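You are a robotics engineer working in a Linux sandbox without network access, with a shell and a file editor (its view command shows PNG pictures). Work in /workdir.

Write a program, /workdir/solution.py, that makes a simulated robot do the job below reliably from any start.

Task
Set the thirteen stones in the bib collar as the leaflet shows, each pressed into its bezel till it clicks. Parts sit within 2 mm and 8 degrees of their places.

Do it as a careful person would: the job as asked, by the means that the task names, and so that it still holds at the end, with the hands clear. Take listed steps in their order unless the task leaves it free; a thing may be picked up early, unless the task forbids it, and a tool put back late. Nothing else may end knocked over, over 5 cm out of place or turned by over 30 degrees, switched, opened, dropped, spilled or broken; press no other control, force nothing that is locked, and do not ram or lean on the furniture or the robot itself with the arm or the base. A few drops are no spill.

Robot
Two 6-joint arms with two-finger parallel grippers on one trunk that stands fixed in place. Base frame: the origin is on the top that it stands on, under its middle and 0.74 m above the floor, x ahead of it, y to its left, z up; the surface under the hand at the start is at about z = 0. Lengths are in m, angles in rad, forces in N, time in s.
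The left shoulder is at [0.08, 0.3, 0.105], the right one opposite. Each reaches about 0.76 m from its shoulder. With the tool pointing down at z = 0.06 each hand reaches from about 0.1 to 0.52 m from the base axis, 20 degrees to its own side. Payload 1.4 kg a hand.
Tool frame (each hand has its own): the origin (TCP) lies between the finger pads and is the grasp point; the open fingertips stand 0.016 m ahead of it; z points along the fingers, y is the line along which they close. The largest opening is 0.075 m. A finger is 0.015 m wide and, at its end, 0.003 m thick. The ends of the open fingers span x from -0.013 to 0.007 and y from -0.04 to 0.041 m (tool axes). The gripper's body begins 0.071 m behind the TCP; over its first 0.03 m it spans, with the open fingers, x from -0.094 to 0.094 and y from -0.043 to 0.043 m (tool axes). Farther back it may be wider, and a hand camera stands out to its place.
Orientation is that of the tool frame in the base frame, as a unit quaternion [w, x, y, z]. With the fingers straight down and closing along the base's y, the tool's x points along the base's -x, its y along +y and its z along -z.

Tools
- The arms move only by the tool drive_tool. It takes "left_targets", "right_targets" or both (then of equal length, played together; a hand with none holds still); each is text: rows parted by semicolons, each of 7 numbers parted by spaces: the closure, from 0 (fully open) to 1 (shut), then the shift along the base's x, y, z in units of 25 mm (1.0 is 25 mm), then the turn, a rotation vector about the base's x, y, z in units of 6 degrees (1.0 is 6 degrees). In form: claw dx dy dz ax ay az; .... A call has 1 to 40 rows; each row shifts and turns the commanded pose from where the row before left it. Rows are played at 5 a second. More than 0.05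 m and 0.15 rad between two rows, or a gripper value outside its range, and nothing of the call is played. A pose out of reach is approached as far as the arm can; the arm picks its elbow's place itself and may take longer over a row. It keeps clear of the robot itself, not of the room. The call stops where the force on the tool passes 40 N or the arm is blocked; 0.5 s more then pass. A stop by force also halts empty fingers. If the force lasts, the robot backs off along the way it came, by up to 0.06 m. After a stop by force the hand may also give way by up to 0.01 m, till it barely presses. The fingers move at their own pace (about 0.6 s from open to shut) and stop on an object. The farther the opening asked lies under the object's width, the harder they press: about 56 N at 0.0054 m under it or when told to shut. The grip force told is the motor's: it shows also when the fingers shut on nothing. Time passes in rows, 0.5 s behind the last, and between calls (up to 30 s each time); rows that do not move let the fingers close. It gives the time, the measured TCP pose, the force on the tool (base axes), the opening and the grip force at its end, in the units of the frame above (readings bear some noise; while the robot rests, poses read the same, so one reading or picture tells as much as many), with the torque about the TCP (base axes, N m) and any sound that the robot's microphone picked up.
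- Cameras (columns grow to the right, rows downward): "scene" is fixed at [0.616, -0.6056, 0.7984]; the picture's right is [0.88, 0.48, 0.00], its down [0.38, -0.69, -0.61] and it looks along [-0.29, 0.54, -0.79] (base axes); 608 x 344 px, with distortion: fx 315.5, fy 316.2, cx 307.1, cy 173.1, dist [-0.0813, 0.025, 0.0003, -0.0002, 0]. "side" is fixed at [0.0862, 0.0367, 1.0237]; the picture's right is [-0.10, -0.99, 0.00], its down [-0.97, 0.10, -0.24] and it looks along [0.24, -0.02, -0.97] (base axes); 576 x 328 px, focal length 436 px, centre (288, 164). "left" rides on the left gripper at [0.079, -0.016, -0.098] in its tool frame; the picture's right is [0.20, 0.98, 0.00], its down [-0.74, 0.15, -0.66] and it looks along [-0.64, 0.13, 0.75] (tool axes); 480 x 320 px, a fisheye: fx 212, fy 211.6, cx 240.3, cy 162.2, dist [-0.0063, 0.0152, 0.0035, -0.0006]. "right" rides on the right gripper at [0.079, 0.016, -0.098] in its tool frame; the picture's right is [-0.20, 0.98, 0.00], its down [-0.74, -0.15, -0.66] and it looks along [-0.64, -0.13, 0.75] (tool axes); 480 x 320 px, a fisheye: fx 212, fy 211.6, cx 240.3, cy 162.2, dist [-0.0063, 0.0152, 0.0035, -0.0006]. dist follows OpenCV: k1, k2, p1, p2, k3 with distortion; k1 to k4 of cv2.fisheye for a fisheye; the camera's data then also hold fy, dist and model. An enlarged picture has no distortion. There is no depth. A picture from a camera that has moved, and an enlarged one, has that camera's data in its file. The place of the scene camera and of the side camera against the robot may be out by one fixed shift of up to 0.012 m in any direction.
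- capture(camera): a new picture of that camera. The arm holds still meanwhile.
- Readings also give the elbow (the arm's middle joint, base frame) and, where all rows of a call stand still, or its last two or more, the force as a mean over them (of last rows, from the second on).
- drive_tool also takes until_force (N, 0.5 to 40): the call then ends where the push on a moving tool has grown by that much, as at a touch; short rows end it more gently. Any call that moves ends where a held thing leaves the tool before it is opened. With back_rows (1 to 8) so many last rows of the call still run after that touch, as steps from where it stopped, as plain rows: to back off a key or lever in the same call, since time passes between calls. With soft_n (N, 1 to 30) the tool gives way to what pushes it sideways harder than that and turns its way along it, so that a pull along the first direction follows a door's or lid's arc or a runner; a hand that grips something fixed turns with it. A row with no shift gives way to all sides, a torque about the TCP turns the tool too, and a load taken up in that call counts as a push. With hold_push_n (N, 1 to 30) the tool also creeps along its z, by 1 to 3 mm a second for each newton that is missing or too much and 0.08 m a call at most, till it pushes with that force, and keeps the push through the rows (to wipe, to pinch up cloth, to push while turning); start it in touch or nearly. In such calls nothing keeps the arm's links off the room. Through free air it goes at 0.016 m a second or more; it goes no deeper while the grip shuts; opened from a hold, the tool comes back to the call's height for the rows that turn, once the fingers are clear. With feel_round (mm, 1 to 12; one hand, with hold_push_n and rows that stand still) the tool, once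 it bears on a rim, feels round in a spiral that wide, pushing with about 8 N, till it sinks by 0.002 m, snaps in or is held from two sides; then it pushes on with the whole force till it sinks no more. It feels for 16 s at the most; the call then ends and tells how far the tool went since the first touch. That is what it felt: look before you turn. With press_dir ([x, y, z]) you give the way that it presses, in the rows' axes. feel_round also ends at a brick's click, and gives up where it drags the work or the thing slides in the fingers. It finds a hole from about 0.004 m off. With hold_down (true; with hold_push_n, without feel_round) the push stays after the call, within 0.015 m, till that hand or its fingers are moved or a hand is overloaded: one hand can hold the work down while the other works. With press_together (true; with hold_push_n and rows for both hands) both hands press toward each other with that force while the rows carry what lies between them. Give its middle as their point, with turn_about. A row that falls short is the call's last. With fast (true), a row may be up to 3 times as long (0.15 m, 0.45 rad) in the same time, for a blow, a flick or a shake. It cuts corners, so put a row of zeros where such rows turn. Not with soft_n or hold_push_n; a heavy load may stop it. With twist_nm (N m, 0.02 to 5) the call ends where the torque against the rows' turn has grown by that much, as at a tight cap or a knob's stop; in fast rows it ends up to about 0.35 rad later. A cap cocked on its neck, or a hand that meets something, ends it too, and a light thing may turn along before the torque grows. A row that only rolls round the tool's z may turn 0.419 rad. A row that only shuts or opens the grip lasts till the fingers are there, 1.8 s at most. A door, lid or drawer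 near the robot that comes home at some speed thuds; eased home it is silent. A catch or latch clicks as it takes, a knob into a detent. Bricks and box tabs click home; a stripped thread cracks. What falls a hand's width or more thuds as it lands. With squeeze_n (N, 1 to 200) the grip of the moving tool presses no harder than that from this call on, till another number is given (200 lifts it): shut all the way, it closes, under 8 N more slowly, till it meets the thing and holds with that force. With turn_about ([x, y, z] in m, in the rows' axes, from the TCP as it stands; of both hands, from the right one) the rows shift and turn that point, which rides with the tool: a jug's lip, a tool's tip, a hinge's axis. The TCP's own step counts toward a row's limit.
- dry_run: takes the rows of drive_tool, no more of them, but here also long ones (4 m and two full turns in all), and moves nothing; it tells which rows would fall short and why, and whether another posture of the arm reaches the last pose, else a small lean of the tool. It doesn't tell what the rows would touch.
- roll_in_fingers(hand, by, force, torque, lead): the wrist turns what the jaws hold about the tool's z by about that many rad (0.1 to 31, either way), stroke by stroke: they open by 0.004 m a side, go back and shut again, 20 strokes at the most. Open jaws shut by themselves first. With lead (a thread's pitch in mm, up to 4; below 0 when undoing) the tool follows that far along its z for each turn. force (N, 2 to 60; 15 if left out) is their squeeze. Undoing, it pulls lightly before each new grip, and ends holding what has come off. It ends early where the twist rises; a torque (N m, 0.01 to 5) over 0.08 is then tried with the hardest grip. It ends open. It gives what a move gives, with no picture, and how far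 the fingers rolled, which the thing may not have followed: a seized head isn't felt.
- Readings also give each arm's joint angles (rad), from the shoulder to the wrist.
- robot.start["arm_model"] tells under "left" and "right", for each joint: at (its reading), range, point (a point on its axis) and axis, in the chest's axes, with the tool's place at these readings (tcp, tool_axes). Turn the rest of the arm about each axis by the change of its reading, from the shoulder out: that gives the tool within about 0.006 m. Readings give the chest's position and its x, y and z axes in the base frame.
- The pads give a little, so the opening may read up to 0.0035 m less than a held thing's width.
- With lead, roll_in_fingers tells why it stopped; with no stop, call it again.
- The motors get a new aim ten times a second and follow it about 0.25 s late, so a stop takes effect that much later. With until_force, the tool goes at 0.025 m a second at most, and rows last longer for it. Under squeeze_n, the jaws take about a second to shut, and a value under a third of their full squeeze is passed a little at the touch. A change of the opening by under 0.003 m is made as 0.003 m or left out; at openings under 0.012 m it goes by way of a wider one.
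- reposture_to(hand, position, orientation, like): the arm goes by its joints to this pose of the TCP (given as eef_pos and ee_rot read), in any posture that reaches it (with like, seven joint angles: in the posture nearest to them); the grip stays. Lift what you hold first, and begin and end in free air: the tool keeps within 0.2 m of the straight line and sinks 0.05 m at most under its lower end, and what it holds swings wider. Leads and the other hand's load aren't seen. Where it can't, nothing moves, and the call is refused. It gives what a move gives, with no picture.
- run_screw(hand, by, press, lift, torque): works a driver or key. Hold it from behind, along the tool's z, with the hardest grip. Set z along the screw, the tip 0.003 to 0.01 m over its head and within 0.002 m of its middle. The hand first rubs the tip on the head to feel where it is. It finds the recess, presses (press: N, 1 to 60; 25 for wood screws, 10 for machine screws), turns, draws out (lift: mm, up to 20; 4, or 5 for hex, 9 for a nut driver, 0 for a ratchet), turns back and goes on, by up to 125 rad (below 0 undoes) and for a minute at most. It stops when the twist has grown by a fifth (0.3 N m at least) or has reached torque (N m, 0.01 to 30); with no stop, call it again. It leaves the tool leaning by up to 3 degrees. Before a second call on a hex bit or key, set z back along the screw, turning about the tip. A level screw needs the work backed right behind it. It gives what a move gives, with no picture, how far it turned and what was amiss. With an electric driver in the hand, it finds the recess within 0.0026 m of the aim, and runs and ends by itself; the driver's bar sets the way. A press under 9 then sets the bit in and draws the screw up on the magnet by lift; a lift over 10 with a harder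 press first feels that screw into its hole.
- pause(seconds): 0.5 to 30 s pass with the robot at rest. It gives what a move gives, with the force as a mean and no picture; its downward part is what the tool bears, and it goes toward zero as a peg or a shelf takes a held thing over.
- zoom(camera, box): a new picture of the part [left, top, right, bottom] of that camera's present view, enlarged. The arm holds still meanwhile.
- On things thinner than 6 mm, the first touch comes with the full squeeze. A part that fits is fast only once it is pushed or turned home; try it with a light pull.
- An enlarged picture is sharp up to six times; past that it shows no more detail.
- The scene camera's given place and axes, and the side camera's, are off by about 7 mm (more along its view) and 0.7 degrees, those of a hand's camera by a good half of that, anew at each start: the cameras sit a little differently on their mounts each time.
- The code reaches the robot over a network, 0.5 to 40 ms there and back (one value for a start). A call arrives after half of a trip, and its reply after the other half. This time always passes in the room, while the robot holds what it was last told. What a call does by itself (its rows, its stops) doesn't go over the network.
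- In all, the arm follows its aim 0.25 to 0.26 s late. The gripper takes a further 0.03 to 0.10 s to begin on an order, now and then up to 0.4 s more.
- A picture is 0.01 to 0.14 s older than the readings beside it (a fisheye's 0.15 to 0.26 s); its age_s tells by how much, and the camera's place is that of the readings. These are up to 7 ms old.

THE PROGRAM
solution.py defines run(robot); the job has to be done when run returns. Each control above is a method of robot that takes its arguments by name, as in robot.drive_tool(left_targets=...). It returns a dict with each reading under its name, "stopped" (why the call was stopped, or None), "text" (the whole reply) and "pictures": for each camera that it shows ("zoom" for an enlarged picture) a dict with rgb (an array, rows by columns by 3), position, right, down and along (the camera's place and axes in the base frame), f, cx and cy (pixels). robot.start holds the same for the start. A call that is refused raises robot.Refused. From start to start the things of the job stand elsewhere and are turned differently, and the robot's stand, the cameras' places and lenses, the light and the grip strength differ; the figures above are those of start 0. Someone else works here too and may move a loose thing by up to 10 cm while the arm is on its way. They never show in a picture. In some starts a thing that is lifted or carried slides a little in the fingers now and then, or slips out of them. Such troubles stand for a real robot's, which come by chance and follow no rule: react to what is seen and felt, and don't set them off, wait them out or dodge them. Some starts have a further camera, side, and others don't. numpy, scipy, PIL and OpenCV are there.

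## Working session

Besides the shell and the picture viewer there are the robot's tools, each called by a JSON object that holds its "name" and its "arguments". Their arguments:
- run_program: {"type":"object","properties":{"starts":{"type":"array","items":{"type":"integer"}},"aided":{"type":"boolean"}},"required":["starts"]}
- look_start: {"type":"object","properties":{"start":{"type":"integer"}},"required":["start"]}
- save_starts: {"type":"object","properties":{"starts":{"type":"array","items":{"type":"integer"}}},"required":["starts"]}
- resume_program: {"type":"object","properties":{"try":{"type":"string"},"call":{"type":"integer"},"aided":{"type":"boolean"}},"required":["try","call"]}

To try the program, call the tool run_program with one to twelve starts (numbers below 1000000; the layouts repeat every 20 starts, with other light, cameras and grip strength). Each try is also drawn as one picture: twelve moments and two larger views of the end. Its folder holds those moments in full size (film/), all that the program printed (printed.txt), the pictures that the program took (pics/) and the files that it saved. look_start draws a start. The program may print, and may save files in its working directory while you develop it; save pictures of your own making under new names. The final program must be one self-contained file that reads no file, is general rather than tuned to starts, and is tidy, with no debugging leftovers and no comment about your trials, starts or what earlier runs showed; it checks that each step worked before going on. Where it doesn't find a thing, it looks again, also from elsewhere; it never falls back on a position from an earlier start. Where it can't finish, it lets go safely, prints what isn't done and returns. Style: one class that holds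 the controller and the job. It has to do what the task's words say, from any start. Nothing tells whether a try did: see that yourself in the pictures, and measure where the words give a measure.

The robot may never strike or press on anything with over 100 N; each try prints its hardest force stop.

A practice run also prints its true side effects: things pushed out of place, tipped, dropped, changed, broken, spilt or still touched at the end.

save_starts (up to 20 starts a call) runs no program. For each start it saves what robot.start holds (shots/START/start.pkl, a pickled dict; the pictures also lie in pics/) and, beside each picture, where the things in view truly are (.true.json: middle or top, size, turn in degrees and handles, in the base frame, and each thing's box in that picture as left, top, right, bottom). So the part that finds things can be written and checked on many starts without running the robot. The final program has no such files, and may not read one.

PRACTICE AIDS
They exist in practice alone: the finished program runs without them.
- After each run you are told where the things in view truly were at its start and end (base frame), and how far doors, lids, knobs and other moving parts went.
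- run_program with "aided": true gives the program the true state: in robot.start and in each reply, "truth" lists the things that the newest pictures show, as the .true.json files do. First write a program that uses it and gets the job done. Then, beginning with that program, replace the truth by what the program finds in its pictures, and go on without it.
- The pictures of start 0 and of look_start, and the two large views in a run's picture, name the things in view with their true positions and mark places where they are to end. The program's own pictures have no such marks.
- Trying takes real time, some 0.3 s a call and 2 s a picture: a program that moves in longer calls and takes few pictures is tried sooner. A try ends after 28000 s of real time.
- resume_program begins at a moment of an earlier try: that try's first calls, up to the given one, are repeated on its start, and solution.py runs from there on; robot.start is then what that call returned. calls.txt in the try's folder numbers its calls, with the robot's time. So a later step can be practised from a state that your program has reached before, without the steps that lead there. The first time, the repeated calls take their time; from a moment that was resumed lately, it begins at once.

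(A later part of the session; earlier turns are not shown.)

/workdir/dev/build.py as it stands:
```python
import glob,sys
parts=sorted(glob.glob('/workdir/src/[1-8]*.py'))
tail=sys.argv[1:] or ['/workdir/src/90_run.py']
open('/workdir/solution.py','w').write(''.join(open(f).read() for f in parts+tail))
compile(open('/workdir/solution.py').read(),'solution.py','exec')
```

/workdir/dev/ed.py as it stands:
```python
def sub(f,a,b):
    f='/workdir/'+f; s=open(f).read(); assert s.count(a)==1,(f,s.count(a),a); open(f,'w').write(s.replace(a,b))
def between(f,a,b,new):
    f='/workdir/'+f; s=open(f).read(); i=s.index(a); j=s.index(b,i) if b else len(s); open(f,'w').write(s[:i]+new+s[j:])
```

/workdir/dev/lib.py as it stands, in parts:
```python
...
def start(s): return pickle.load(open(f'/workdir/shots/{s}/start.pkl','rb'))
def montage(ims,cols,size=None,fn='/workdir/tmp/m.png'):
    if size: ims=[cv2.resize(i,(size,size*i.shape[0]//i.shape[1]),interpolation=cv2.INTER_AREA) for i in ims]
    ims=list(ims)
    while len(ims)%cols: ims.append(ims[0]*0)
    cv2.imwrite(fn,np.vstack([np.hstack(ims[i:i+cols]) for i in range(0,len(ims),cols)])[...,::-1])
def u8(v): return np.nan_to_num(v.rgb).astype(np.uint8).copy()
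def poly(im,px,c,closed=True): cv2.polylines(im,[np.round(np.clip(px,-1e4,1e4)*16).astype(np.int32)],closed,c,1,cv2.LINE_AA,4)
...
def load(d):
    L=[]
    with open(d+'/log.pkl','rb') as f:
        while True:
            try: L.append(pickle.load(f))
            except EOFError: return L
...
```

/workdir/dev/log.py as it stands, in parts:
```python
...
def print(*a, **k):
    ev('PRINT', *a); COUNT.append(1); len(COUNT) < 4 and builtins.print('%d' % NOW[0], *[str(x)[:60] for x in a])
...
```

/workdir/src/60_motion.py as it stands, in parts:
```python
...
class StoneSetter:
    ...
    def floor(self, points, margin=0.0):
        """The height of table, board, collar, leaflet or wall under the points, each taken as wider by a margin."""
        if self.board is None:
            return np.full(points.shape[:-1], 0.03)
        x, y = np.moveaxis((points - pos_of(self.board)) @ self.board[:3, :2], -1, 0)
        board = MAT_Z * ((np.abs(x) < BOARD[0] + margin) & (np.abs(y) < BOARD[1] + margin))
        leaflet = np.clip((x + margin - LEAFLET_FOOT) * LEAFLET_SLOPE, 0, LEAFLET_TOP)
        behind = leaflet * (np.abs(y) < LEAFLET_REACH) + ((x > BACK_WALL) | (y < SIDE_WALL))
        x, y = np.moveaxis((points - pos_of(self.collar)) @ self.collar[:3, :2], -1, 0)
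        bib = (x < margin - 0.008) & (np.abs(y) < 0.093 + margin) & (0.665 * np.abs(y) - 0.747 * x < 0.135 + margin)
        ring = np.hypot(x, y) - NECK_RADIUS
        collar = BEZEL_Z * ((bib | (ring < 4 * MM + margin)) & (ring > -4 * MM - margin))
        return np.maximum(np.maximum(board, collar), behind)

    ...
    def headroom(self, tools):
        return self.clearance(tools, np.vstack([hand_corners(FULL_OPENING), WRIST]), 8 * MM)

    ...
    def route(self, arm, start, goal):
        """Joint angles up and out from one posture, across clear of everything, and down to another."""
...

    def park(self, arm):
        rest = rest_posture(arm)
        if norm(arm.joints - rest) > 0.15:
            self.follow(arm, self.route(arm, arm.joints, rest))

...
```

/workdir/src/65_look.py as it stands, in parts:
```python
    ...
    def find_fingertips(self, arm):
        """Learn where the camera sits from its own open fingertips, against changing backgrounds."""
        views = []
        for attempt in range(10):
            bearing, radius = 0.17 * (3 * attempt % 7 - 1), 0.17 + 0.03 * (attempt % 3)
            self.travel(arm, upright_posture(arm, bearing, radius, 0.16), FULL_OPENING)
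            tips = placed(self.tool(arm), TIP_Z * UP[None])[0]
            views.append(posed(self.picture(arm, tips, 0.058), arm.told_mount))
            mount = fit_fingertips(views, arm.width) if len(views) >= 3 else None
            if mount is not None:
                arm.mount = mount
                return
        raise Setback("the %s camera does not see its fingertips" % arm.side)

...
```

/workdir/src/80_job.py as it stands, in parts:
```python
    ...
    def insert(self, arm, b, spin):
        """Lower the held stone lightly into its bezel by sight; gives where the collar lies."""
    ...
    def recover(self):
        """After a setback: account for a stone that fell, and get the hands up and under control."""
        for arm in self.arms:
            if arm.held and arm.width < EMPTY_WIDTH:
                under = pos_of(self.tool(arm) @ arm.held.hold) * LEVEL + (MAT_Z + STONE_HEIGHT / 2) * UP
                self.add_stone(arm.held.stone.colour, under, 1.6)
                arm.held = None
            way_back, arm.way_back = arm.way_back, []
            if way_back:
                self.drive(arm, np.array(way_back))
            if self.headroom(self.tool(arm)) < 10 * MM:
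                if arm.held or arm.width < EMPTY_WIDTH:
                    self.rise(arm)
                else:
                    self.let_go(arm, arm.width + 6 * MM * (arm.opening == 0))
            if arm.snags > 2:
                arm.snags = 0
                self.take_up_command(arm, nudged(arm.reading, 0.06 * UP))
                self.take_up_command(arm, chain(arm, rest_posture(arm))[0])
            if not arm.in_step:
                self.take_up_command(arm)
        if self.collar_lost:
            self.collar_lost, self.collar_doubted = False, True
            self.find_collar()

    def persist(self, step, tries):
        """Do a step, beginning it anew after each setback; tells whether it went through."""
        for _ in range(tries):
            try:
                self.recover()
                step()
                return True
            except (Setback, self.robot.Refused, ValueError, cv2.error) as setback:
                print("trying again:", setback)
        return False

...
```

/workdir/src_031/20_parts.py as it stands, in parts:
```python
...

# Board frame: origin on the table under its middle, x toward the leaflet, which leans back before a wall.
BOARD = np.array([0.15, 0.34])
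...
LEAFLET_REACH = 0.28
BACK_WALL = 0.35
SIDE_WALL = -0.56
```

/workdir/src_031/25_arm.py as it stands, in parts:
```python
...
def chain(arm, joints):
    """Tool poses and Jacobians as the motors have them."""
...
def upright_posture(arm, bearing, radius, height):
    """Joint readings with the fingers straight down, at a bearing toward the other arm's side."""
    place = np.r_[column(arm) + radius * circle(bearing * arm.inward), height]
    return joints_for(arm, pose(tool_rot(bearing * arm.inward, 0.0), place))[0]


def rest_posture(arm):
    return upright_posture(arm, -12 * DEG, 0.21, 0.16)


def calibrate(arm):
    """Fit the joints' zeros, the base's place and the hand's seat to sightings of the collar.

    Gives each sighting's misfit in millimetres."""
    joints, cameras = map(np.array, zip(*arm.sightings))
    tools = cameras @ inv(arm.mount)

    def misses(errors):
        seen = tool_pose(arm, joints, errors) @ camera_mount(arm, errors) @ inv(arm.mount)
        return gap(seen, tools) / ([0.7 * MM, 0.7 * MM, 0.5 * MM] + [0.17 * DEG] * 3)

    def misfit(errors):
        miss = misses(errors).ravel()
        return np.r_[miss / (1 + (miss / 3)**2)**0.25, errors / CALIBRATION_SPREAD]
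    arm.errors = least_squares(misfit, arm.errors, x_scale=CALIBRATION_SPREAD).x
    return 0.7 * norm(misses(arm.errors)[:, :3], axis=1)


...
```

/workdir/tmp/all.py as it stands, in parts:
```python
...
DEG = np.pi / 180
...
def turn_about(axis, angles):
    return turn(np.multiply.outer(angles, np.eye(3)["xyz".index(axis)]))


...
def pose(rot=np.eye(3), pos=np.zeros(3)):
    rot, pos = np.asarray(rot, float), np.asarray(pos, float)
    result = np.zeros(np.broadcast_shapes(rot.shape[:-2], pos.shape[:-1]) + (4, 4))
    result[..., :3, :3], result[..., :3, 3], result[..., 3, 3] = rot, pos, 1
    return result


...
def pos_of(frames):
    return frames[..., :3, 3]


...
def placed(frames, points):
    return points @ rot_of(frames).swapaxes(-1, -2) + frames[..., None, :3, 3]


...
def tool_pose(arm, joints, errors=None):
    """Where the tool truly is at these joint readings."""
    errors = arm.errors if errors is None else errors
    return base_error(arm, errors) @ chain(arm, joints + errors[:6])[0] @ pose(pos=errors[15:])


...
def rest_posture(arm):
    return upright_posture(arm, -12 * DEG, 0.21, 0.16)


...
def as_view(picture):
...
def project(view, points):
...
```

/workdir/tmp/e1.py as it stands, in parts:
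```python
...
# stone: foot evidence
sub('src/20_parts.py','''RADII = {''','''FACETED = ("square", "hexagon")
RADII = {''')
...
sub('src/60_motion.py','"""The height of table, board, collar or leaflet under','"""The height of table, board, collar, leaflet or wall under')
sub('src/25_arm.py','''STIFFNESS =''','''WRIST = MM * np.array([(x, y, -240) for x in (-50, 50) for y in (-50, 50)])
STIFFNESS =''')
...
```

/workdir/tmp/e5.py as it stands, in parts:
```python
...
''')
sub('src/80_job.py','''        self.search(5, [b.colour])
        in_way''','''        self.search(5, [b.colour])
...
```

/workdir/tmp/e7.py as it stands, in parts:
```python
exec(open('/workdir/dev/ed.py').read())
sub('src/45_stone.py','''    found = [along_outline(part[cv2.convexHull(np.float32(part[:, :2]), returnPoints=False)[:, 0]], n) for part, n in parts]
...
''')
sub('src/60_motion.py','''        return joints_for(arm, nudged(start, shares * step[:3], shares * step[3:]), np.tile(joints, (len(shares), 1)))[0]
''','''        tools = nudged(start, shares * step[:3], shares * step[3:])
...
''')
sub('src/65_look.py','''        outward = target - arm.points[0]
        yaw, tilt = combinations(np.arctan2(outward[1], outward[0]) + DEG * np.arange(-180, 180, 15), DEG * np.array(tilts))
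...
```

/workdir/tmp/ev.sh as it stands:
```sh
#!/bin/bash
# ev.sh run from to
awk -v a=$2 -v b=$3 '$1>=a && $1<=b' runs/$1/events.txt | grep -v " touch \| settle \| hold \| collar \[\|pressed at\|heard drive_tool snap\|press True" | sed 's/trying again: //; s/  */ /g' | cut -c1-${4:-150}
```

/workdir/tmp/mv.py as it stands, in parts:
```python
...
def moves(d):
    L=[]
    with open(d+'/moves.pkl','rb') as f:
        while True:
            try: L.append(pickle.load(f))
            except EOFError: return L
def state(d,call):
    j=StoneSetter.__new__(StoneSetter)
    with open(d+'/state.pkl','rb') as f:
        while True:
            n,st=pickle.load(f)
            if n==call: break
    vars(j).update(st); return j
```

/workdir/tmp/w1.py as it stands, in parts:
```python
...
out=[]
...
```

{"name": "run_program", "arguments": {"starts": [1,2,4,6,10,14], "aided": true}}

```text
start 1: the program ran to its end; ended at 1436 s after 899 calls; force stops 0; side effects: none; picture: runs/033_start1/film.png
truly, at the start (base frame, m): teal round stone middle [0.454, 0.178, 0.018], turned 83.0 degrees; teal round stone middle [0.445, 0.14, 0.018], turned 40.0 degrees; teal round stone middle [0.384, -0.238, 0.018], turned 33.0 degrees; teal round stone middle [0.275, 0.252, 0.018], turned -89.0 degrees; red round stone middle [0.442, -0.329, 0.018], turned 125.0 degrees; red round stone middle [0.449, -0.146, 0.018], turned -74.0 degrees; yellow round stone middle [0.478, 0.209, 0.018], turned -74.0 degrees; purple hexagon stone middle [0.181, -0.019, 0.006], turned -40.0 degrees; green drop stone middle [0.254, 0.15, 0.018], turned 148.0 degrees; white oval stone middle [0.33, 0.297, 0.018], turned 35.0 degrees; white oval stone middle [0.223, 0.245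, 0.018], turned 17.0 degrees; blue square stone middle [0.383, -0.346, 0.018], turned 29.0 degrees; blue square stone middle [0.243, -0.151, 0.018], turned -14.0 degrees; beige project board middle [0.365, -0.02, 0.009], turned -90.0 degrees; bib collar middle [0.378, -0.02, 0.015], turned -90.0 degrees; leaflet middle [0.633, -0.012, 0.133], turned -91.0 degrees
truly, at the end (base frame, m): teal round stone middle [0.352, 0.01, 0.021], turned -8.0 degrees; teal round stone middle [0.354, -0.052, 0.021], turned 70.0 degrees; teal round stone middle [0.398, -0.095, 0.021], turned 81.0 degrees; teal round stone middle [0.393, 0.055, 0.021], turned -55.0 degrees; red round stone middle [0.372, -0.078, 0.021], turned 152.0 degrees; red round stone middle [0.368, 0.036, 0.021], turned -3.0 degrees; yellow round stone middle [0.347, -0.021, 0.021], turned -121.0 degrees; purple hexagon stone middle [0.317, -0.022, 0.021], turned -29.0 degrees; green drop stone middle [0.283, -0.023, 0.021], turned -90.0 degrees; white oval stone middle [0.317, 0.012, 0.021], turned 94.0 degrees; white oval stone middle [0.319, -0.056, 0.021], turned 90.0 degrees; blue square stone middle [0.337, -0.085, 0.021], turned 2.0 degrees; blue square stone middle [0.333, 0.041, 0.021], turned -88.0 degrees; bib collar middle [0.38, -0.02, 0.015], turned -88.0 degrees; beige project board middle [0.365, -0.02, 0.009], turned -90.0 degrees
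277 trying again: the red stone slipped out
435 trying again: the bezels do not show as expected
500 trying again: the white stone slipped out
set 13 clock 1436 real 1941 prints 13

start 2: the program ran to its end; ended at 995 s after 643 calls; force stops 0; side effects: none; picture: runs/033_start2/film.png
truly, at the start (base frame, m): teal round stone middle [0.404, 0.244, 0.018], turned -89.0 degrees; teal round stone middle [0.359, 0.143, 0.018], turned -14.0 degrees; teal round stone middle [0.354, -0.169, 0.018], turned 23.0 degrees; teal round stone middle [0.224, 0.2, 0.018], turned 131.0 degrees; red round stone middle [0.388, -0.258, 0.018], turned 172.0 degrees; red round stone middle [0.402, -0.185, 0.018], turned -28.0 degrees; yellow round stone middle [0.398, 0.195, 0.018], turned 29.0 degrees; purple hexagon stone middle [0.231, -0.291, 0.018], turned -176.0 degrees; green drop stone middle [0.259, 0.369, 0.018], turned 16.0 degrees; white oval stone middle [0.301, 0.39, 0.006], turned -77.0 degrees; white oval stone middle [0.18, 0.19, 0.018], turned -43.0 degrees; blue square stone middle [0.337, -0.275, 0.018], turned 123.0 degrees; blue square stone middle [0.299, -0.328, 0.006], turned -12.0 degrees; beige project board middle [0.315, 0.03, 0.009], turned -90.0 degrees; bib collar middle [0.328, 0.03, 0.015], turned -90.0 degrees; leaflet middle [0.573, 0.03, 0.133], turned -90.0 degrees
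truly, at the end (base frame, m): teal round stone middle [0.342, 0.104, 0.021], turned -110.0 degrees; teal round stone middle [0.299, -0.002, 0.021], turned -45.0 degrees; teal round stone middle [0.342, -0.046, 0.021], turned 8.0 degrees; teal round stone middle [0.3, 0.06, 0.021], turned 114.0 degrees; red round stone middle [0.316, -0.028, 0.021], turned -147.0 degrees; red round stone middle [0.317, 0.086, 0.021], turned -95.0 degrees; yellow round stone middle [0.293, 0.029, 0.021], turned 73.0 degrees; purple hexagon stone middle [0.263, 0.029, 0.021], turned -90.0 degrees; green drop stone middle [0.229, 0.029, 0.021], turned -92.0 degrees; white oval stone middle [0.264, -0.005, 0.021], turned -90.0 degrees; white oval stone middle [0.265, 0.063, 0.021], turned 91.0 degrees; blue square stone middle [0.282, 0.092, 0.021], turned 89.0 degrees; blue square stone middle [0.281, -0.034, 0.021], turned 180.0 degrees; bib collar middle [0.327, 0.029, 0.015], turned -90.0 degrees; beige project board middle [0.315, 0.03, 0.009], turned -90.0 degrees; leaflet middle [0.573, 0.03, 0.133], turned -90.0 degrees
230 trying again: the teal stone slipped out
233 trying again: the teal stone is not where it was
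270 trying again: the yellow stone is not where it was
set 13 clock 995 real 1348 prints 5

start 4: the program ran to its end; ended at 1078 s after 670 calls; force stops 1, the hardest at 40 N; side effects: none; picture: runs/033_start4/film.png
truly, at the start (base frame, m): teal round stone middle [0.356, -0.003, 0.018], turned 40.0 degrees; teal round stone middle [0.29, -0.021, 0.018], turned -87.0 degrees; teal round stone middle [0.395, 0.033, 0.018], turned -50.0 degrees; teal round stone middle [0.129, 0.023, 0.018], turned 129.0 degrees; red round stone middle [0.658, -0.195, 0.018], turned 117.0 degrees; red round stone middle [0.59, -0.163, 0.018], turned -103.0 degrees; yellow round stone middle [0.397, 0.076, 0.018], turned -142.0 degrees; purple hexagon stone middle [0.506, -0.318, 0.018], turned 100.0 degrees; green drop stone middle [0.214, -0.066, 0.018], turned 102.0 degrees; white oval stone middle [0.22, 0.155, 0.018], turned 73.0 degrees; white oval stone middle [0.129, 0.085, 0.018], turned 116.0 degrees; blue square stone middle [0.596, -0.284, 0.018], turned -81.0 degrees; blue square stone middle [0.315, -0.215, 0.018], turned -1.0 degrees; bib collar middle [0.423, -0.1, 0.015], turned -45.0 degrees; beige project board middle [0.414, -0.11, 0.009], turned -45.0 degrees; leaflet middle [0.593, 0.084, 0.133], turned -45.0 degrees
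truly, at the end (base frame, m): teal round stone middle [0.38, -0.098, 0.021], turned 26.0 degrees; teal round stone middle [0.378, -0.037, 0.021], turned -103.0 degrees; teal round stone middle [0.423, -0.142, 0.021], turned -169.0 degrees; teal round stone middle [0.485, -0.142, 0.021], turned 161.0 degrees; red round stone middle [0.454, -0.148, 0.021], turned 147.0 degrees; red round stone middle [0.373, -0.068, 0.021], turned -56.0 degrees; yellow round stone middle [0.397, -0.124, 0.021], turned 80.0 degrees; purple hexagon stone middle [0.376, -0.146, 0.021], turned -165.0 degrees; green drop stone middle [0.352, -0.17, 0.021], turned -46.0 degrees; white oval stone middle [0.353, -0.121, 0.021], turned -47.0 degrees; white oval stone middle [0.401, -0.169, 0.021], turned 133.0 degrees; blue square stone middle [0.434, -0.177, 0.021], turned -46.0 degrees; blue square stone middle [0.344, -0.088, 0.021], turned 44.0 degrees; bib collar middle [0.421, -0.1, 0.015], turned -45.0 degrees; beige project board middle [0.414, -0.11, 0.009], turned -45.0 degrees; leaflet middle [0.593, 0.084, 0.133], turned -45.0 degrees
103 trying again: stopped in row 30 (left hand): the force on the tool passed 
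171 trying again: the teal stone is not where it was
253 trying again: the teal stone is not where it was
set 13 clock 1078 real 1465 prints 7

start 6: the program ran to its end; ended at 1135 s after 727 calls; force stops 0; side effects: none; picture: runs/033_start6/film.png
truly, at the start (base frame, m): teal round stone middle [0.326, 0.152, 0.018], turned 108.0 degrees; teal round stone middle [0.452, 0.167, 0.018], turned 102.0 degrees; teal round stone middle [0.455, -0.185, 0.018], turned 48.0 degrees; teal round stone middle [0.195, 0.151, 0.006], turned -75.0 degrees; red round stone middle [0.428, -0.327, 0.018], turned -8.0 degrees; red round stone middle [0.429, -0.242, 0.018], turned -158.0 degrees; yellow round stone middle [0.437, 0.133, 0.018], turned 180.0 degrees; purple hexagon stone middle [0.191, -0.192, 0.006], turned 39.0 degrees; green drop stone middle [0.312, 0.334, 0.006], turned 5.0 degrees; white oval stone middle [0.438, 0.259, 0.018], turned 127.0 degrees; white oval stone middle [0.276, 0.102, 0.018], turned 99.0 degrees; blue square stone middle [0.363, -0.382, 0.006], turned -147.0 degrees; blue square stone middle [0.194, -0.153, 0.006], turned 99.0 degrees; beige project board middle [0.365, -0.02, 0.009], turned -90.0 degrees; bib collar middle [0.378, -0.02, 0.015], turned -90.0 degrees; leaflet middle [0.631, -0.061, 0.133], turned -92.0 degrees
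truly, at the end (base frame, m): teal round stone middle [0.349, -0.049, 0.021], turned 4.0 degrees; teal round stone middle [0.39, 0.057, 0.021], turned 74.0 degrees; teal round stone middle [0.392, -0.092, 0.021], turned 62.0 degrees; teal round stone middle [0.348, 0.013, 0.021], turned -29.0 degrees; red round stone middle [0.367, -0.075, 0.021], turned 23.0 degrees; red round stone middle [0.365, 0.039, 0.021], turned 140.0 degrees; yellow round stone middle [0.343, -0.018, 0.021], turned -151.0 degrees; purple hexagon stone middle [0.313, -0.019, 0.021], turned 91.0 degrees; green drop stone middle [0.279, -0.019, 0.021], turned -88.0 degrees; white oval stone middle [0.313, 0.015, 0.021], turned 91.0 degrees; white oval stone middle [0.314, -0.053, 0.021], turned 93.0 degrees; blue square stone middle [0.332, -0.082, 0.021], turned -90.0 degrees; blue square stone middle [0.33, 0.045, 0.021], turned 90.0 degrees; bib collar middle [0.376, -0.018, 0.015], turned -89.0 degrees; beige project board middle [0.365, -0.02, 0.009], turned -90.0 degrees
295 trying again: the red stone is not where it was
605 trying again: something is in the way at the purple bezel
619 trying again: the purple stone is not where it was
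set 13 clock 1135 real 1627 prints 6

start 10: the program ran to its end; ended at 1193 s after 745 calls; force stops 0; side effects: none; picture: runs/033_start10/film.png
truly, at the start (base frame, m): teal round stone middle [0.364, 0.097, 0.018], turned -151.0 degrees; teal round stone middle [0.396, 0.189, 0.018], turned 33.0 degrees; teal round stone middle [0.38, -0.213, 0.018], turned -153.0 degrees; teal round stone middle [0.291, 0.285, 0.018], turned 119.0 degrees; red round stone middle [0.409, -0.274, 0.018], turned 161.0 degrees; red round stone middle [0.426, -0.192, 0.018], turned -147.0 degrees; yellow round stone middle [0.459, 0.156, 0.018], turned -138.0 degrees; purple hexagon stone middle [0.098, -0.072, 0.006], turned -11.0 degrees; green drop stone middle [0.208, 0.164, 0.014], turned -80.0 degrees; white oval stone middle [0.459, 0.216, 0.018], turned 88.0 degrees; white oval stone middle [0.192, -0.133, 0.006], turned 23.0 degrees; blue square stone middle [0.326, -0.304, 0.018], turned 88.0 degrees; blue square stone middle [0.244, -0.22, 0.018], turned 23.0 degrees; beige project board middle [0.365, -0.02, 0.009], turned -90.0 degrees; bib collar middle [0.378, -0.02, 0.015], turned -90.0 degrees; leaflet middle [0.628, 0.003, 0.133], turned -89.0 degrees
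truly, at the end (base frame, m): teal round stone middle [0.351, 0.015, 0.021], turned -172.0 degrees; teal round stone middle [0.349, -0.047, 0.021], turned 97.0 degrees; teal round stone middle [0.391, -0.092, 0.021], turned 161.0 degrees; teal round stone middle [0.394, 0.058, 0.021], turned 71.0 degrees; red round stone middle [0.366, -0.073, 0.021], turned 142.0 degrees; red round stone middle [0.368, 0.04, 0.021], turned -145.0 degrees; yellow round stone middle [0.344, -0.016, 0.021], turned 159.0 degrees; purple hexagon stone middle [0.314, -0.015, 0.021], turned -91.0 degrees; green drop stone middle [0.28, -0.015, 0.021], turned -92.0 degrees; white oval stone middle [0.316, 0.018, 0.021], turned 90.0 degrees; white oval stone middle [0.314, -0.049, 0.021], turned -93.0 degrees; blue square stone middle [0.331, -0.079, 0.021], turned 89.0 degrees; blue square stone middle [0.334, 0.047, 0.021], turned 179.0 degrees; bib collar middle [0.377, -0.017, 0.015], turned -91.0 degrees; beige project board middle [0.365, -0.02, 0.009], turned -90.0 degrees
167 trying again: the teal stone slipped out
170 trying again: the teal stone is not where it was
433 trying again: the blue stone slipped out
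set 13 clock 1193 real 1674 prints 5

start 14: the program ran to its end; ended at 924 s after 611 calls; force stops 0; side effects: none; picture: runs/033_start14/film.png
truly, at the start (base frame, m): teal round stone middle [0.298, 0.131, 0.018], turned 166.0 degrees; teal round stone middle [0.321, -0.191, 0.018], turned -180.0 degrees; teal round stone middle [0.342, -0.229, 0.018], turned -150.0 degrees; teal round stone middle [0.226, 0.284, 0.008], turned 1.0 degrees; red round stone middle [0.362, -0.345, 0.018], turned -141.0 degrees; red round stone middle [0.288, -0.299, 0.018], turned -54.0 degrees; yellow round stone middle [0.361, 0.129, 0.018], turned -70.0 degrees; purple hexagon stone middle [0.213, -0.26, 0.018], turned -74.0 degrees; green drop stone middle [0.207, 0.159, 0.018], turned 6.0 degrees; white oval stone middle [0.324, 0.226, 0.018], turned 37.0 degrees; white oval stone middle [0.261, 0.123, 0.018], turned -139.0 degrees; blue square stone middle [0.342, -0.311, 0.018], turned -78.0 degrees; blue square stone middle [0.267, -0.342, 0.018], turned 75.0 degrees; beige project board middle [0.315, -0.07, 0.009], turned -90.0 degrees; bib collar middle [0.328, -0.07, 0.015], turned -90.0 degrees; leaflet middle [0.573, -0.07, 0.133], turned -90.0 degrees
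truly, at the end (base frame, m): teal round stone middle [0.341, 0.006, 0.021], turned 86.0 degrees; teal round stone middle [0.297, -0.037, 0.021], turned -154.0 degrees; teal round stone middle [0.295, -0.099, 0.021], turned -124.0 degrees; teal round stone middle [0.337, -0.144, 0.021], turned 170.0 degrees; red round stone middle [0.312, -0.125, 0.021], turned -104.0 degrees; red round stone middle [0.315, -0.011, 0.021], turned -2.0 degrees; yellow round stone middle [0.29, -0.068, 0.021], turned 165.0 degrees; purple hexagon stone middle [0.26, -0.067, 0.021], turned 28.0 degrees; green drop stone middle [0.226, -0.066, 0.021], turned -91.0 degrees; white oval stone middle [0.262, -0.033, 0.021], turned 91.0 degrees; white oval stone middle [0.26, -0.101, 0.021], turned -89.0 degrees; blue square stone middle [0.28, -0.004, 0.021], turned -1.0 degrees; blue square stone middle [0.277, -0.131, 0.021], turned 89.0 degrees; bib collar middle [0.324, -0.069, 0.015], turned -92.0 degrees; beige project board middle [0.315, -0.07, 0.009], turned -90.0 degrees; leaflet middle [0.573, -0.07, 0.133], turned -90.0 degrees
189 trying again: the teal stone slipped out
286 trying again: the teal stone slipped out
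289 trying again: the teal stone is not where it was
set 13 clock 924 real 1301 prints 6
```

```bash
cd /workdir; cp -r src src_033; for s in 1 2 4 6 10 14; do echo "== $s"; grep "FAULT\|PRINT\|   !" runs/033_start$s/events.txt | cut -c1-130; done; tmp/ev.sh 033_start6 575 650 150
```

```text
== 1
274 448 FAULT drop hover red [-59.   55.7  44.8]
277 453 PRINT trying again: the red stone slipped out
411 665 FAULT collar [ 6.2 85.2]
435 696 PRINT trying again: the bezels do not show as expected
497 787 FAULT drop hover white [-112.1  -31.6   44.7]
500 792 PRINT trying again: the white stone slipped out
504 800 PRINT trying again: the white stone is not where it was
523 820 PRINT trying again: the white stone is not where it was
544 850 PRINT trying again: the white stone is not where it was
563 874 PRINT trying again: the white stone is not where it was
582 926 PRINT trying again: no hand can get a view of the white stone
601 951 PRINT trying again: the white stone is not where it was
618 979 PRINT trying again: the white stone is not where it was
637 1010 PRINT trying again: the white stone is not where it was
664 1056 PRINT trying again: the white stone is not where it was
899 1436 PRINT all thirteen stones clicked home
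== 2
227 374 FAULT drop hover teal [-35.8 -74.8  45.8]
230 378 PRINT trying again: the teal stone slipped out
233 380 PRINT trying again: the teal stone is not where it was
270 434 PRINT trying again: the yellow stone is not where it was
332 514 FAULT collar [ -3.5 -67.5]
356 543 PRINT trying again: the bezels do not show as expected
643 995 PRINT all thirteen stones clicked home
== 4
103 212    ! drive_tool stopped in row 30 (left hand): the force on the tool passed its limit at 40 N (the readings are from after
103 212 PRINT trying again: stopped in row 30 (left hand): the force on the tool passed its limit at 40 N (the readings are from a
171 329 PRINT trying again: the teal stone is not where it was
253 445 PRINT trying again: the teal stone is not where it was
495 804 PRINT trying again: the white stone is not where it was
518 852 FAULT drop beside white [-122.    41.7   46.4]
521 856 PRINT trying again: the white stone slipped out
629 1016 FAULT collar [-24.6  35.9]
655 1056 PRINT trying again: the bezels do not show as expected
670 1078 PRINT all thirteen stones clicked home
== 6
295 477 PRINT trying again: the red stone is not where it was
516 795 FAULT collar [59.1  0.8]
605 940 PRINT trying again: something is in the way at the purple bezel
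619 962 PRINT trying again: the purple stone is not where it was
637 988 FAULT drop way purple [-111.7    1.1   54.3]
640 993 PRINT trying again: the purple stone slipped out
644 1001 PRINT trying again: the purple stone is not where it was
727 1135 PRINT all thirteen stones clicked home
== 10
164 282 FAULT drop way teal [-72.5  35.6  67.4]
167 288 PRINT trying again: the teal stone slipped out
170 289 PRINT trying again: the teal stone is not where it was
288 483 FAULT collar [ -2.4 -47.4]
430 682 FAULT drop beside blue [-98.5  84.9  46.3]
433 687 PRINT trying again: the blue stone slipped out
437 695 PRINT trying again: the blue stone is not where it was
745 1193 PRINT all thirteen stones clicked home
== 14
186 328 FAULT drop way teal [-100.4   50.9   66.8]
189 334 PRINT trying again: the teal stone slipped out
283 459 FAULT drop beside teal [-55.8 -76.   43.9]
286 464 PRINT trying again: the teal stone slipped out
289 466 PRINT trying again: the teal stone is not where it was
508 766 PRINT trying again: the white stone is not where it was
569 854 FAULT collar [-21.8 -79.3]
596 903 PRINT trying again: the bezels do not show as expected
611 924 PRINT all thirteen stones clicked home
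576 901 pick left seating tilt 0 w 19.4 level True cost 0.26 [ 65. 38. 73. 66. 87. -25.]
585 920 picked w 18.2 sup [0.9, 0.53] off [0.4 0. 0.5]
605 940 PRINT something is in the way at the purple bezel
608 948 put left [340.6 132.5 33.5] tool 0 stone 0
619 962 inspect [309.7 -41.7 21. ] tilt 0 worth [] err [ -35.3 -191.7 3. ] yaw 0 truetilt 0
619 962 PRINT the purple stone is not where it was
627 972 inspect [343.6 130. 18. ] tilt 0 worth [0.89] err [ -1.4 -20. 0. ] yaw 0 truetilt 0
628 972 pick left seating tilt 0 w 19.4 level True cost 0.00 [ 28. 22. 100. 56. 87. -1.]
635 985 picked w 18.2 sup [0.9, 0.71] off [1.3 0. 1. ]
637 988 FAULT drop way purple [-111.7 1.1 54.3]
640 993 PRINT the purple stone slipped out
644 1001 inspect [311.5 -39.8 18. ] tilt 0 worth [] err [ 24.5 -43.8 -3. ] yaw -27 truetilt 180
644 1001 PRINT the purple stone is not where it was
```

```bash
cd /workdir; cat tmp/mv.py; sed -n 98,108p runs/033_start4/calls.txt | cut -c1-200; python3 - <<'EOF'
exec(open('/workdir/dev/lib.py').read()); exec(open('tmp/mv.py').read())
M=moves('runs/033_start4')
for m in M:
    if 92<=m['call']<=110: print(m['call'],m['h'],m['by'],m['by2'],np.degrees(m['q0']).round(),np.degrees(m['q']).round(),len(m['path']))
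EOF
```

```text
exec(open('/workdir/dev/lib.py').read())
def moves(d):
    L=[]
    with open(d+'/moves.pkl','rb') as f:
        while True:
            try: L.append(pickle.load(f))
            except EOFError: return L
def state(d,call):
    j=StoneSetter.__new__(StoneSetter)
    with open(d+'/state.pkl','rb') as f:
        while True:
            n,st=pickle.load(f)
            if n==call: break
    vars(j).update(st); return j
98 196.4 s dry_run
99 203.4 s drive_tool
100 204.2 s reposture_to
101 205.6 s drive_tool
102 205.6 s zoom
103 212.1 s drive_tool
104 213.6 s drive_tool
105 214.4 s reposture_to
106 216.1 s drive_tool
107 216.2 s dry_run
108 221.7 s drive_tool
92 right travel travel [-13.  -2.  99.  81.  90.   2.] [25.  8. 78. 81. 89. -2.] 10
95 right travel travel [25.  8. 78. 81. 89. -2.] [31. 27. 59. 80. 89. -1.] 6
97 right park make_room [31. 27. 59. 80. 89. -1.] [-13.  -2.  99.  81.  90.   2.] 11
99 left travel travel [-12.  -6.  96.  83.  90.  -1.] [72. 40. 39. 68. 90.  2.] 27
101 left travel travel [71. 43. 31. 73. 90.  2.] [72. 39. 40. 67. 90.  2.] 3
106 left park make_room [-9. -8. 88. 85. 89. -2.] [-11.  -6.  96.  81.  89.  -2.] 5
108 right travel travel [-13.  -2.  99.  81.  90.   2.] [ 73.   7.  85.  76.  84. -33.] 24
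110 right park make_room [ 73.   8.  85.  76.  84. -33.] [-13.  -2.  99.  80.  90.   1.] 24
```

```bash
cd /workdir; grep "^103 " runs/033_start4/events.txt | cut -c1-600; python3 - <<'EOF'
exec(open('tmp/mv.py').read())
M=moves('runs/033_start4')
import pickle
f=open('runs/033_start4/state.pkl','rb'); n,st=pickle.load(f); print(n)
j=StoneSetter.__new__(StoneSetter); vars(j).update(st); j.loose=[]
arm=j.arms[0]; q=[m for m in M if m['call']==101][0]['q']
path=j.route(arm,q,rest_posture(arm)); T=tool_pose(arm,path)
for k,(p,t) in enumerate(zip(path,T)): 
    if k%2==0 or k>25: print(k+1,np.degrees(p).round(),(pos_of(t)*1e3).round(),(placed(inv(j.board),pos_of(t)[None])[0]*1e3).round(),round(j.headroom(t)*1e3))
print(np.degrees(arm.limits),np.degrees(arm.errors[:6]))
for m in M:
    if 99<=m['call']<=106: print(m['call'],np.degrees(m['q0']).round(),np.degrees(m['q']).round(),np.degrees(m['aim']).round(),(m['obs']*[1e3,1e3,1e3,57,57,57]).round(1))
EOF
```

```text
103 212    ! drive_tool stopped in row 30 (left hand): the force on the tool passed its limit at 40 N (the readings are from after the stop); the commanded pose is now the measured one []
103 212 PRINT trying again: stopped in row 30 (left hand): the force on the tool passed its limit at 40 N (the readings are from after the stop); the commanded pose is now the measured one
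160
1 [72. 39. 40. 68. 90.  2.] [ 230. -138.  184.] [-181.   87.  184.] 154
3 [71. 37. 38. 68. 90.  2.] [ 229. -138.  210.] [-181.   87.  210.] 180
5 [69. 36. 39. 68. 90.  2.] [ 244. -126.  211.] [-162.   85.  211.] 182
7 [63. 32. 43. 69. 90.  1.] [283. -89. 216.] [-109.   83.  216.] 186
9 [54. 27. 49. 71. 90.  1.] [332. -25. 221.] [-29.  94. 221.] 187
11 [42. 21. 57. 73. 90.  0.] [372.  61. 226.] [ 60. 127. 226.] 195
13 [29. 13. 66. 76. 90.  0.] [387. 158. 228.] [140. 185. 228.] 163
15 [16.  6. 74. 78. 89. -0.] [375. 247. 226.] [194. 256. 226.] 72
17 [ 4. -1. 82. 80. 89. -1.] [345. 314. 221.] [220. 325. 221.] 163
19 [-5. -6. 88. 82. 89. -1.] [311. 356. 216.] [226. 378. 216.] 112
21 [-11.  -9.  92.  83.  89.  -1.] [287. 377. 211.] [223. 410. 211.] 193
23 [-13. -10.  93.  83.  89.  -2.] [278. 383. 209.] [221. 420. 209.] 191
25 [-13.  -6.  96.  82.  89.  -2.] [280. 383. 184.] [223. 420. 184.] 166
27 [-13.  -3.  99.  81.  89.  -2.] [278. 383. 160.] [221. 420. 160.] 143
28 [-13.  -3.  99.  81.  89.  -2.] [278. 383. 160.] [221. 420. 160.] 143
[[-148.  173.]
 [ -88.  118.]
 [   2.  175.]
 [ -88.   88.]
 [   2.  178.]
 [-118.  118.]] [ 0.005 -0.224  0.273  2.345  0.52   0.82 ]
99 [-12.  -6.  96.  83.  90.  -1.] [72. 40. 39. 68. 90.  2.] [72. 40. 41. 68. 91.  2.] [-2.   2.2 -6.6  1.   0.2 -0.2]
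101 [71. 43. 31. 73. 90.  2.] [72. 39. 40. 67. 90.  2.] [72. 38. 41. 67. 90.  2.] [-2.1  1.   6.5 -0.8 -0.2 -0.3]
106 [-9. -8. 88. 85. 89. -2.] [-11.  -6.  96.  81.  89.  -2.] [-13.  -2. 100.  81.  89.  -1.] [ -8.9   5.6 -26.1  -1.6   6.8   2.3]
```

```bash
cd /workdir; grep -A14 "^585 " runs/033_start6/events.txt | cut -c1-200
```

```text
585 920   picked w 18.2 sup [0.9, 0.53] off [0.4 0.  0.5]
588 924   hold [-0.7 -0.2  0.3 -0.   0.5 -0. ] [0.81] w 18.2
589 924   collar [0.1, 0.9] [-56.4  13.   -0.5  -0.3  -0.2  -7.9] miss [ 54.4 -17.6  20.8] err [0.3 1.3 1.8] yaw -0 truetilt 1
591 927   collar [0.83] [-2.1 -1.2 -1.1  0.4 -0.5 -0.4] miss [ 1.8  1.6 24.7] err [0.4 1.5 1.7] yaw -1 truetilt 1
593 930   collar [0.82] [-0.5 -1.2 -1.5  0.3 -0.5  0.3] miss [0.9 0.7 2.1] err [1.5 1.6 2.1] yaw -0 truetilt 1
594 930   hold [ 0.2  0.1 -0.2  0.  -0.  -0. ] [0.79] w 18.2
596 932   collar [0.83] [ 0.3  0.7 -1.7  0.3 -0.5  0.1] miss [-0.  -3.3  5.1] err [1.6 1.6 2.1] yaw -0 truetilt 0
597 932   hold [ 0.  -0.  -0.   0.  -0.1  0. ] [0.92] w 18.2
599 935   collar [0.87] [ 1.1  1.1 -1.3  0.4 -0.5  0.2] miss [0.8 0.4 2.2] err [1.4 1.3 2.2] yaw -0 truetilt 1
600 935   hold [ 0.6  0.  -0.5 -0.  -0.3  0. ] [0.88] w 18.2
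602 937   collar [0.83] [-2.3 -0.4 -1.2  0.3 -0.5 -0.5] miss [1.1 0.7 2.7] err [1.7 0.6 2.7] yaw 0 truetilt 1
603 937   hold [ 0.3  0.  -0.3 -0.  -0.1  0. ] [0.89] w 18.2
605 940   collar [0.84] [-0.4 -0.3 -1.7  0.2 -0.5 -0. ] miss [ 0.5 -1.5  6.1] err [2.2 1.5 3.1] yaw 0 truetilt 1
605 940 PRINT trying again: something is in the way at the purple bezel
608 948  put left [340.6 132.5  33.5] tool 0 stone 0
```

```bash
cd /workdir; ls runs/033_start4/film runs/033_start4/pics | head -30; grep -c . runs/033_start4/calls.txt; python3 - <<'EOF'
exec(open('/workdir/tmp/mv.py').read())
for d in ('033_start4','030_start24','023_start4'):
    M=moves('runs/'+d)
    print(d,[(m['call'],round(m['obs'][2]*1e3),round(np.degrees(norm(m['obs'][3:])),1)) for m in M if m['by']=='park' and m['h']=='left'])
s=start(4)
ims=[np.asarray(s['pictures'][k]['rgb'],np.uint8) for k in ('scene','side') if k in s['pictures']]
ims=[cv2.resize(i,(800,452)) for i in ims]; montage(ims,len(ims))
EOF
```

```text
runs/033_start4/film:
00_0s.png
01_35s.png
02_86s.png
03_114s.png
04_179s.png
05_256s.png
06_360s.png
07_503s.png
08_704s.png
09_826s.png
10_965s.png
11_1078s.png

runs/033_start4/pics:
000_left.json
000_left.png
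000_right.json
000_right.png
000_scene.json
000_scene.png
000_side.json
000_side.png
006_zoom.json
006_zoom.png
008_zoom.json
008_zoom.png
010_zoom.json
010_zoom.png
014_zoom.json
670
033_start4 [(10, 0, np.float64(0.7)), (41, 0, np.float64(0.6)), (77, -3, np.float64(3.6)), (90, -26, np.float64(5.4)), (106, -26, np.float64(7.3)), (119, -4, np.float64(3.8)), (132, -25, np.float64(5.7)), (145, -24, np.float64(5.8)), (296, -24, np.float64(5.7)), (507, -1, np.float64(4.1))]
030_start24 [(10, 0, np.float64(0.8)), (41, -2, np.float64(0.3)), (78, -4, np.float64(3.3)), (91, -25, np.float64(5.5)), (104, -24, np.float64(5.4)), (307, -24, np.float64(5.9))]
023_start4 [(10, 0, np.float64(0.7)), (41, -2, np.float64(0.4)), (76, 0, np.float64(0.7)), (87, -1, np.float64(0.8)), (148, -2, np.float64(0.5)), (206, -3, np.float64(0.5)), (286, -3, np.float64(0.7)), (640, -5, np.float64(0.7))]
```

View /workdir/tmp/m.png

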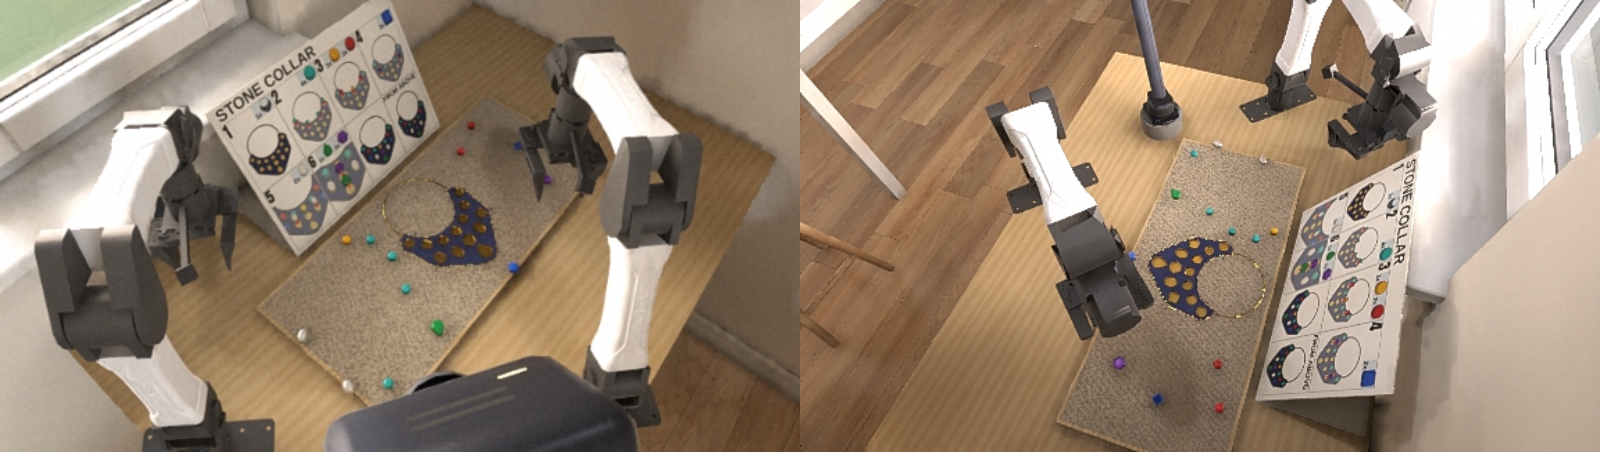

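```bash
cd /workdir; python3 - <<'EOF'
exec(open('/workdir/dev/lib.py').read())
import sys; sys.path.insert(0,'tmp')
s=start(4); B=pose(turn_about('z',45*DEG),[.414,-.11,0]); ims=[]
print(s['left_eef_pos'],s['right_eef_pos'])
for k in ('scene','side'):
    v=as_view(s['pictures'][k]); im=cv2.resize(u8(v),None,fx=2,fy=2,interpolation=cv2.INTER_CUBIC)
    for (x,z),c in (((.32,.22),(255,0,0)),((.34,.2),(0,200,0)),((.37,0),(0,0,255))):
        P=placed(B,np.array([[x,y,z] for y in np.linspace(-.2,.7,30)])); poly(im,project(v,P)*2+.5,c,False)
    ims.append(cv2.resize(im,(1100,624)))
montage(ims,1)
EOF
```

```text
[0.3057, 0.296, 0.1207] [0.398, -0.2961, 0.12]
```

View /workdir/tmp/m.png

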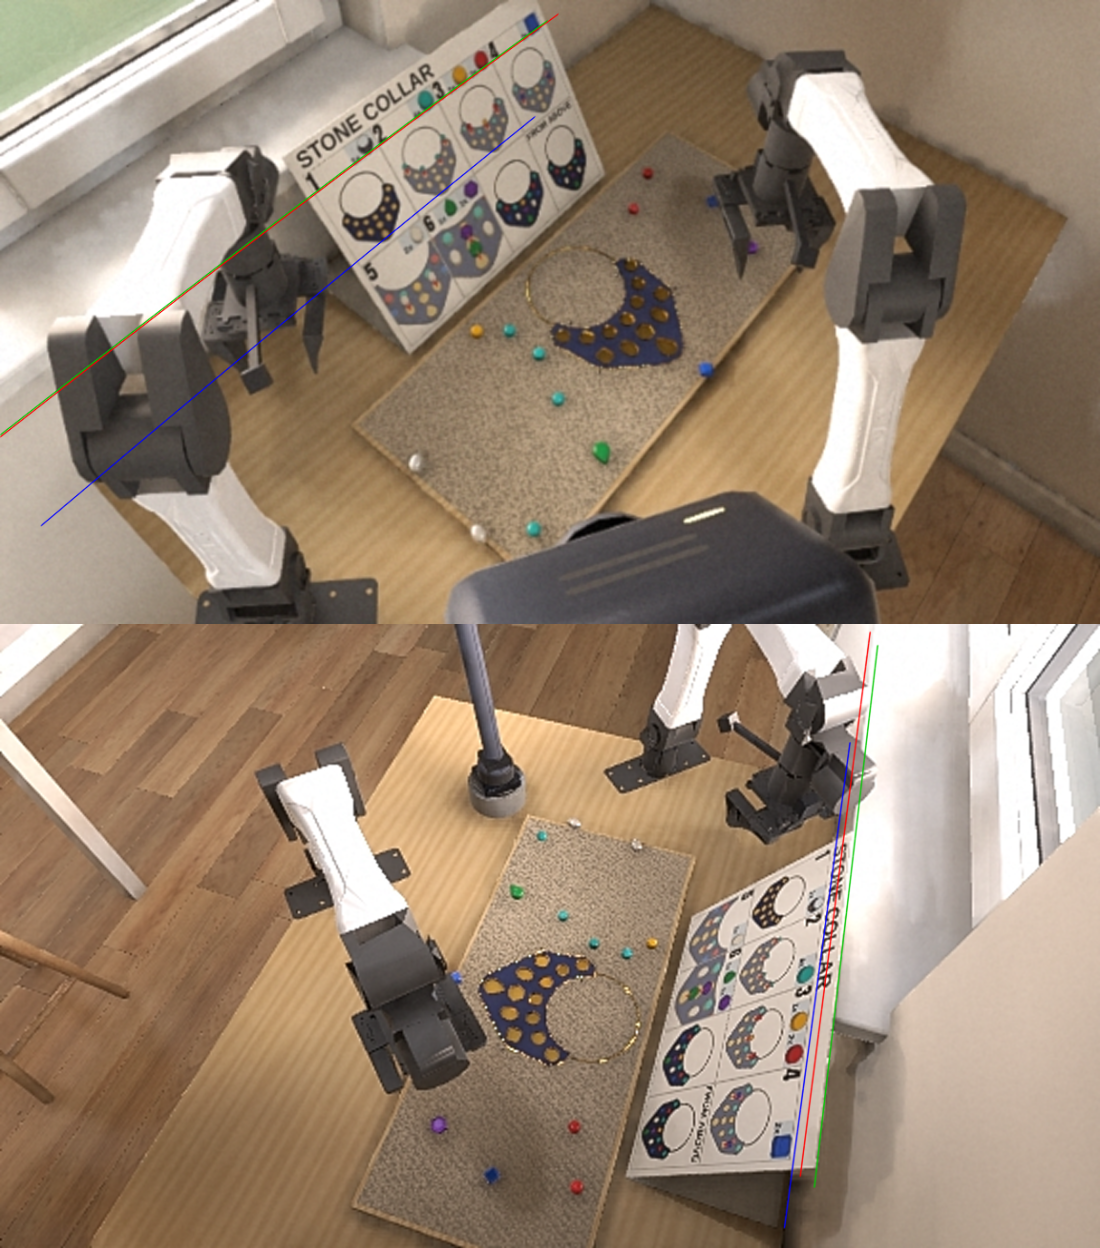

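```bash
cd /workdir; cat > tmp/e8.py <<'EOF'
exec(open('/workdir/dev/ed.py').read())
sub('src/20_parts.py','BACK_WALL = 0.35','BACK_WALL = 0.31')
sub('src/20_parts.py','which leans back before a wall.','which leans back before a sill.')
between('src/25_arm.py','def rest_posture','def calibrate(arm)','')
between('src/60_motion.py','    def park(self, arm):','        if norm(arm.joints - rest)','''    def rest_posture(self, arm):
        """Drawn in, and turned outward as far as the room is known to allow."""
        places = (-12, 0.21), (0, 0.19), (12, 0.19), (24, 0.19)
        postures = np.array([upright_posture(arm, bearing * DEG, radius, 0.16) for bearing, radius in places])
        clear = postures[self.headroom(tool_pose(arm, postures)) > 0.02]
        return clear[0] if self.board is not None and len(clear) else postures[1]

    def park(self, arm):
        rest = self.rest_posture(arm)
''')
sub('src/80_job.py','chain(arm, rest_posture(arm))','chain(arm, self.rest_posture(arm))')
sub('src/65_look.py','0.17 * (3 * attempt % 7 - 1), ','0.15 * (3 * attempt % 7), ')
sub('src/60_motion.py','((x > BACK_WALL) | (y < SIDE_WALL))','((x + margin > BACK_WALL) | (y - margin < SIDE_WALL))')
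EOF
python3 tmp/e8.py
python3 - <<'EOF'
exec(open('/workdir/tmp/mv.py').read())
import glob
for d in sorted(glob.glob('runs/029_*')+glob.glob('runs/030_*')+glob.glob('runs/032_*')+glob.glob('runs/033_*')):
    M=moves(d); out=[]
    for m in M:
        o=m['obs']
        if m['free'] and (norm(o[:3])>.016 or norm(o[3:])>2.5*DEG) and m['by'] not in('rise',) and m['call']>12:
            out.append('%d %s %s %s %.0f° %s'%(m['call'],m['h'][0],m['by'],(o[:3]*1e3).round().astype(int).tolist(),np.degrees(norm(o[3:])),np.degrees(m['q']).round().astype(int).tolist()))
    if d[-2:] in('t4','24'): out=[o for o in out if 'l park' not in o]
    print(d[5:],len(out),*out[:4],sep='\n    ') if out else 0
EOF
```

```text
030_start25
    2
    23 l travel [0, -3, 1] 3° [73, 10, 109, 53, 108, -112]
    25 l travel [0, -2, -4] 3° [73, 10, 109, 53, 108, -112]
032_start5
    2
    23 l travel [0, -3, 4] 4° [71, 11, 108, 53, 108, -112]
    25 l travel [0, -2, -5] 4° [71, 11, 107, 53, 108, -112]
```

```bash
cd /workdir; python3 - <<'EOF'
exec(open('/workdir/dev/ed.py').read())
sub('src/80_job.py','ValueError, cv2.error)','ValueError, IndexError, cv2.error)')
EOF
python3 dev/build.py; awk 'length>120' solution.py; grep -n "#" solution.py | grep -v "# ---"; tail -8 solution.py
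```

```text
124:# Collar frame: origin on the table under the middle of the neck ring, x from the bib to the ring.
146:# Log-colour of the stones and of mat and table: (red against blue, green against both).
190:# Board frame: origin on the table under its middle, x toward the leaflet, which leans back before a sill.
207:LEAST_ELBOW = 38 * DEG  # any straighter, and the joints' friction reads as a large force
209:# How far an arm stays behind its command: each joint's sag, each joint's friction, and a shift of the tool.
888:        if colour == "white":  # where gold meets blue, a thin line looks white too
906:# Directions in which the fingers may close on a stone, in degrees, and how poor a hold each gives.
1371:            if colour in ("white", "yellow") and self.floor(place, 0.012) == BEZEL_Z:  # bright gold looks alike
                    break
        self.persist(self.stand_clear, 4)
        missing = ["%s %s" % (b.colour, b.shape) for b in BEZELS if b.key not in self.filled]
        print("not set: " + ", ".join(missing) if missing else "all thirteen stones clicked home")


def run(robot):
    StoneSetter(robot).run()
```

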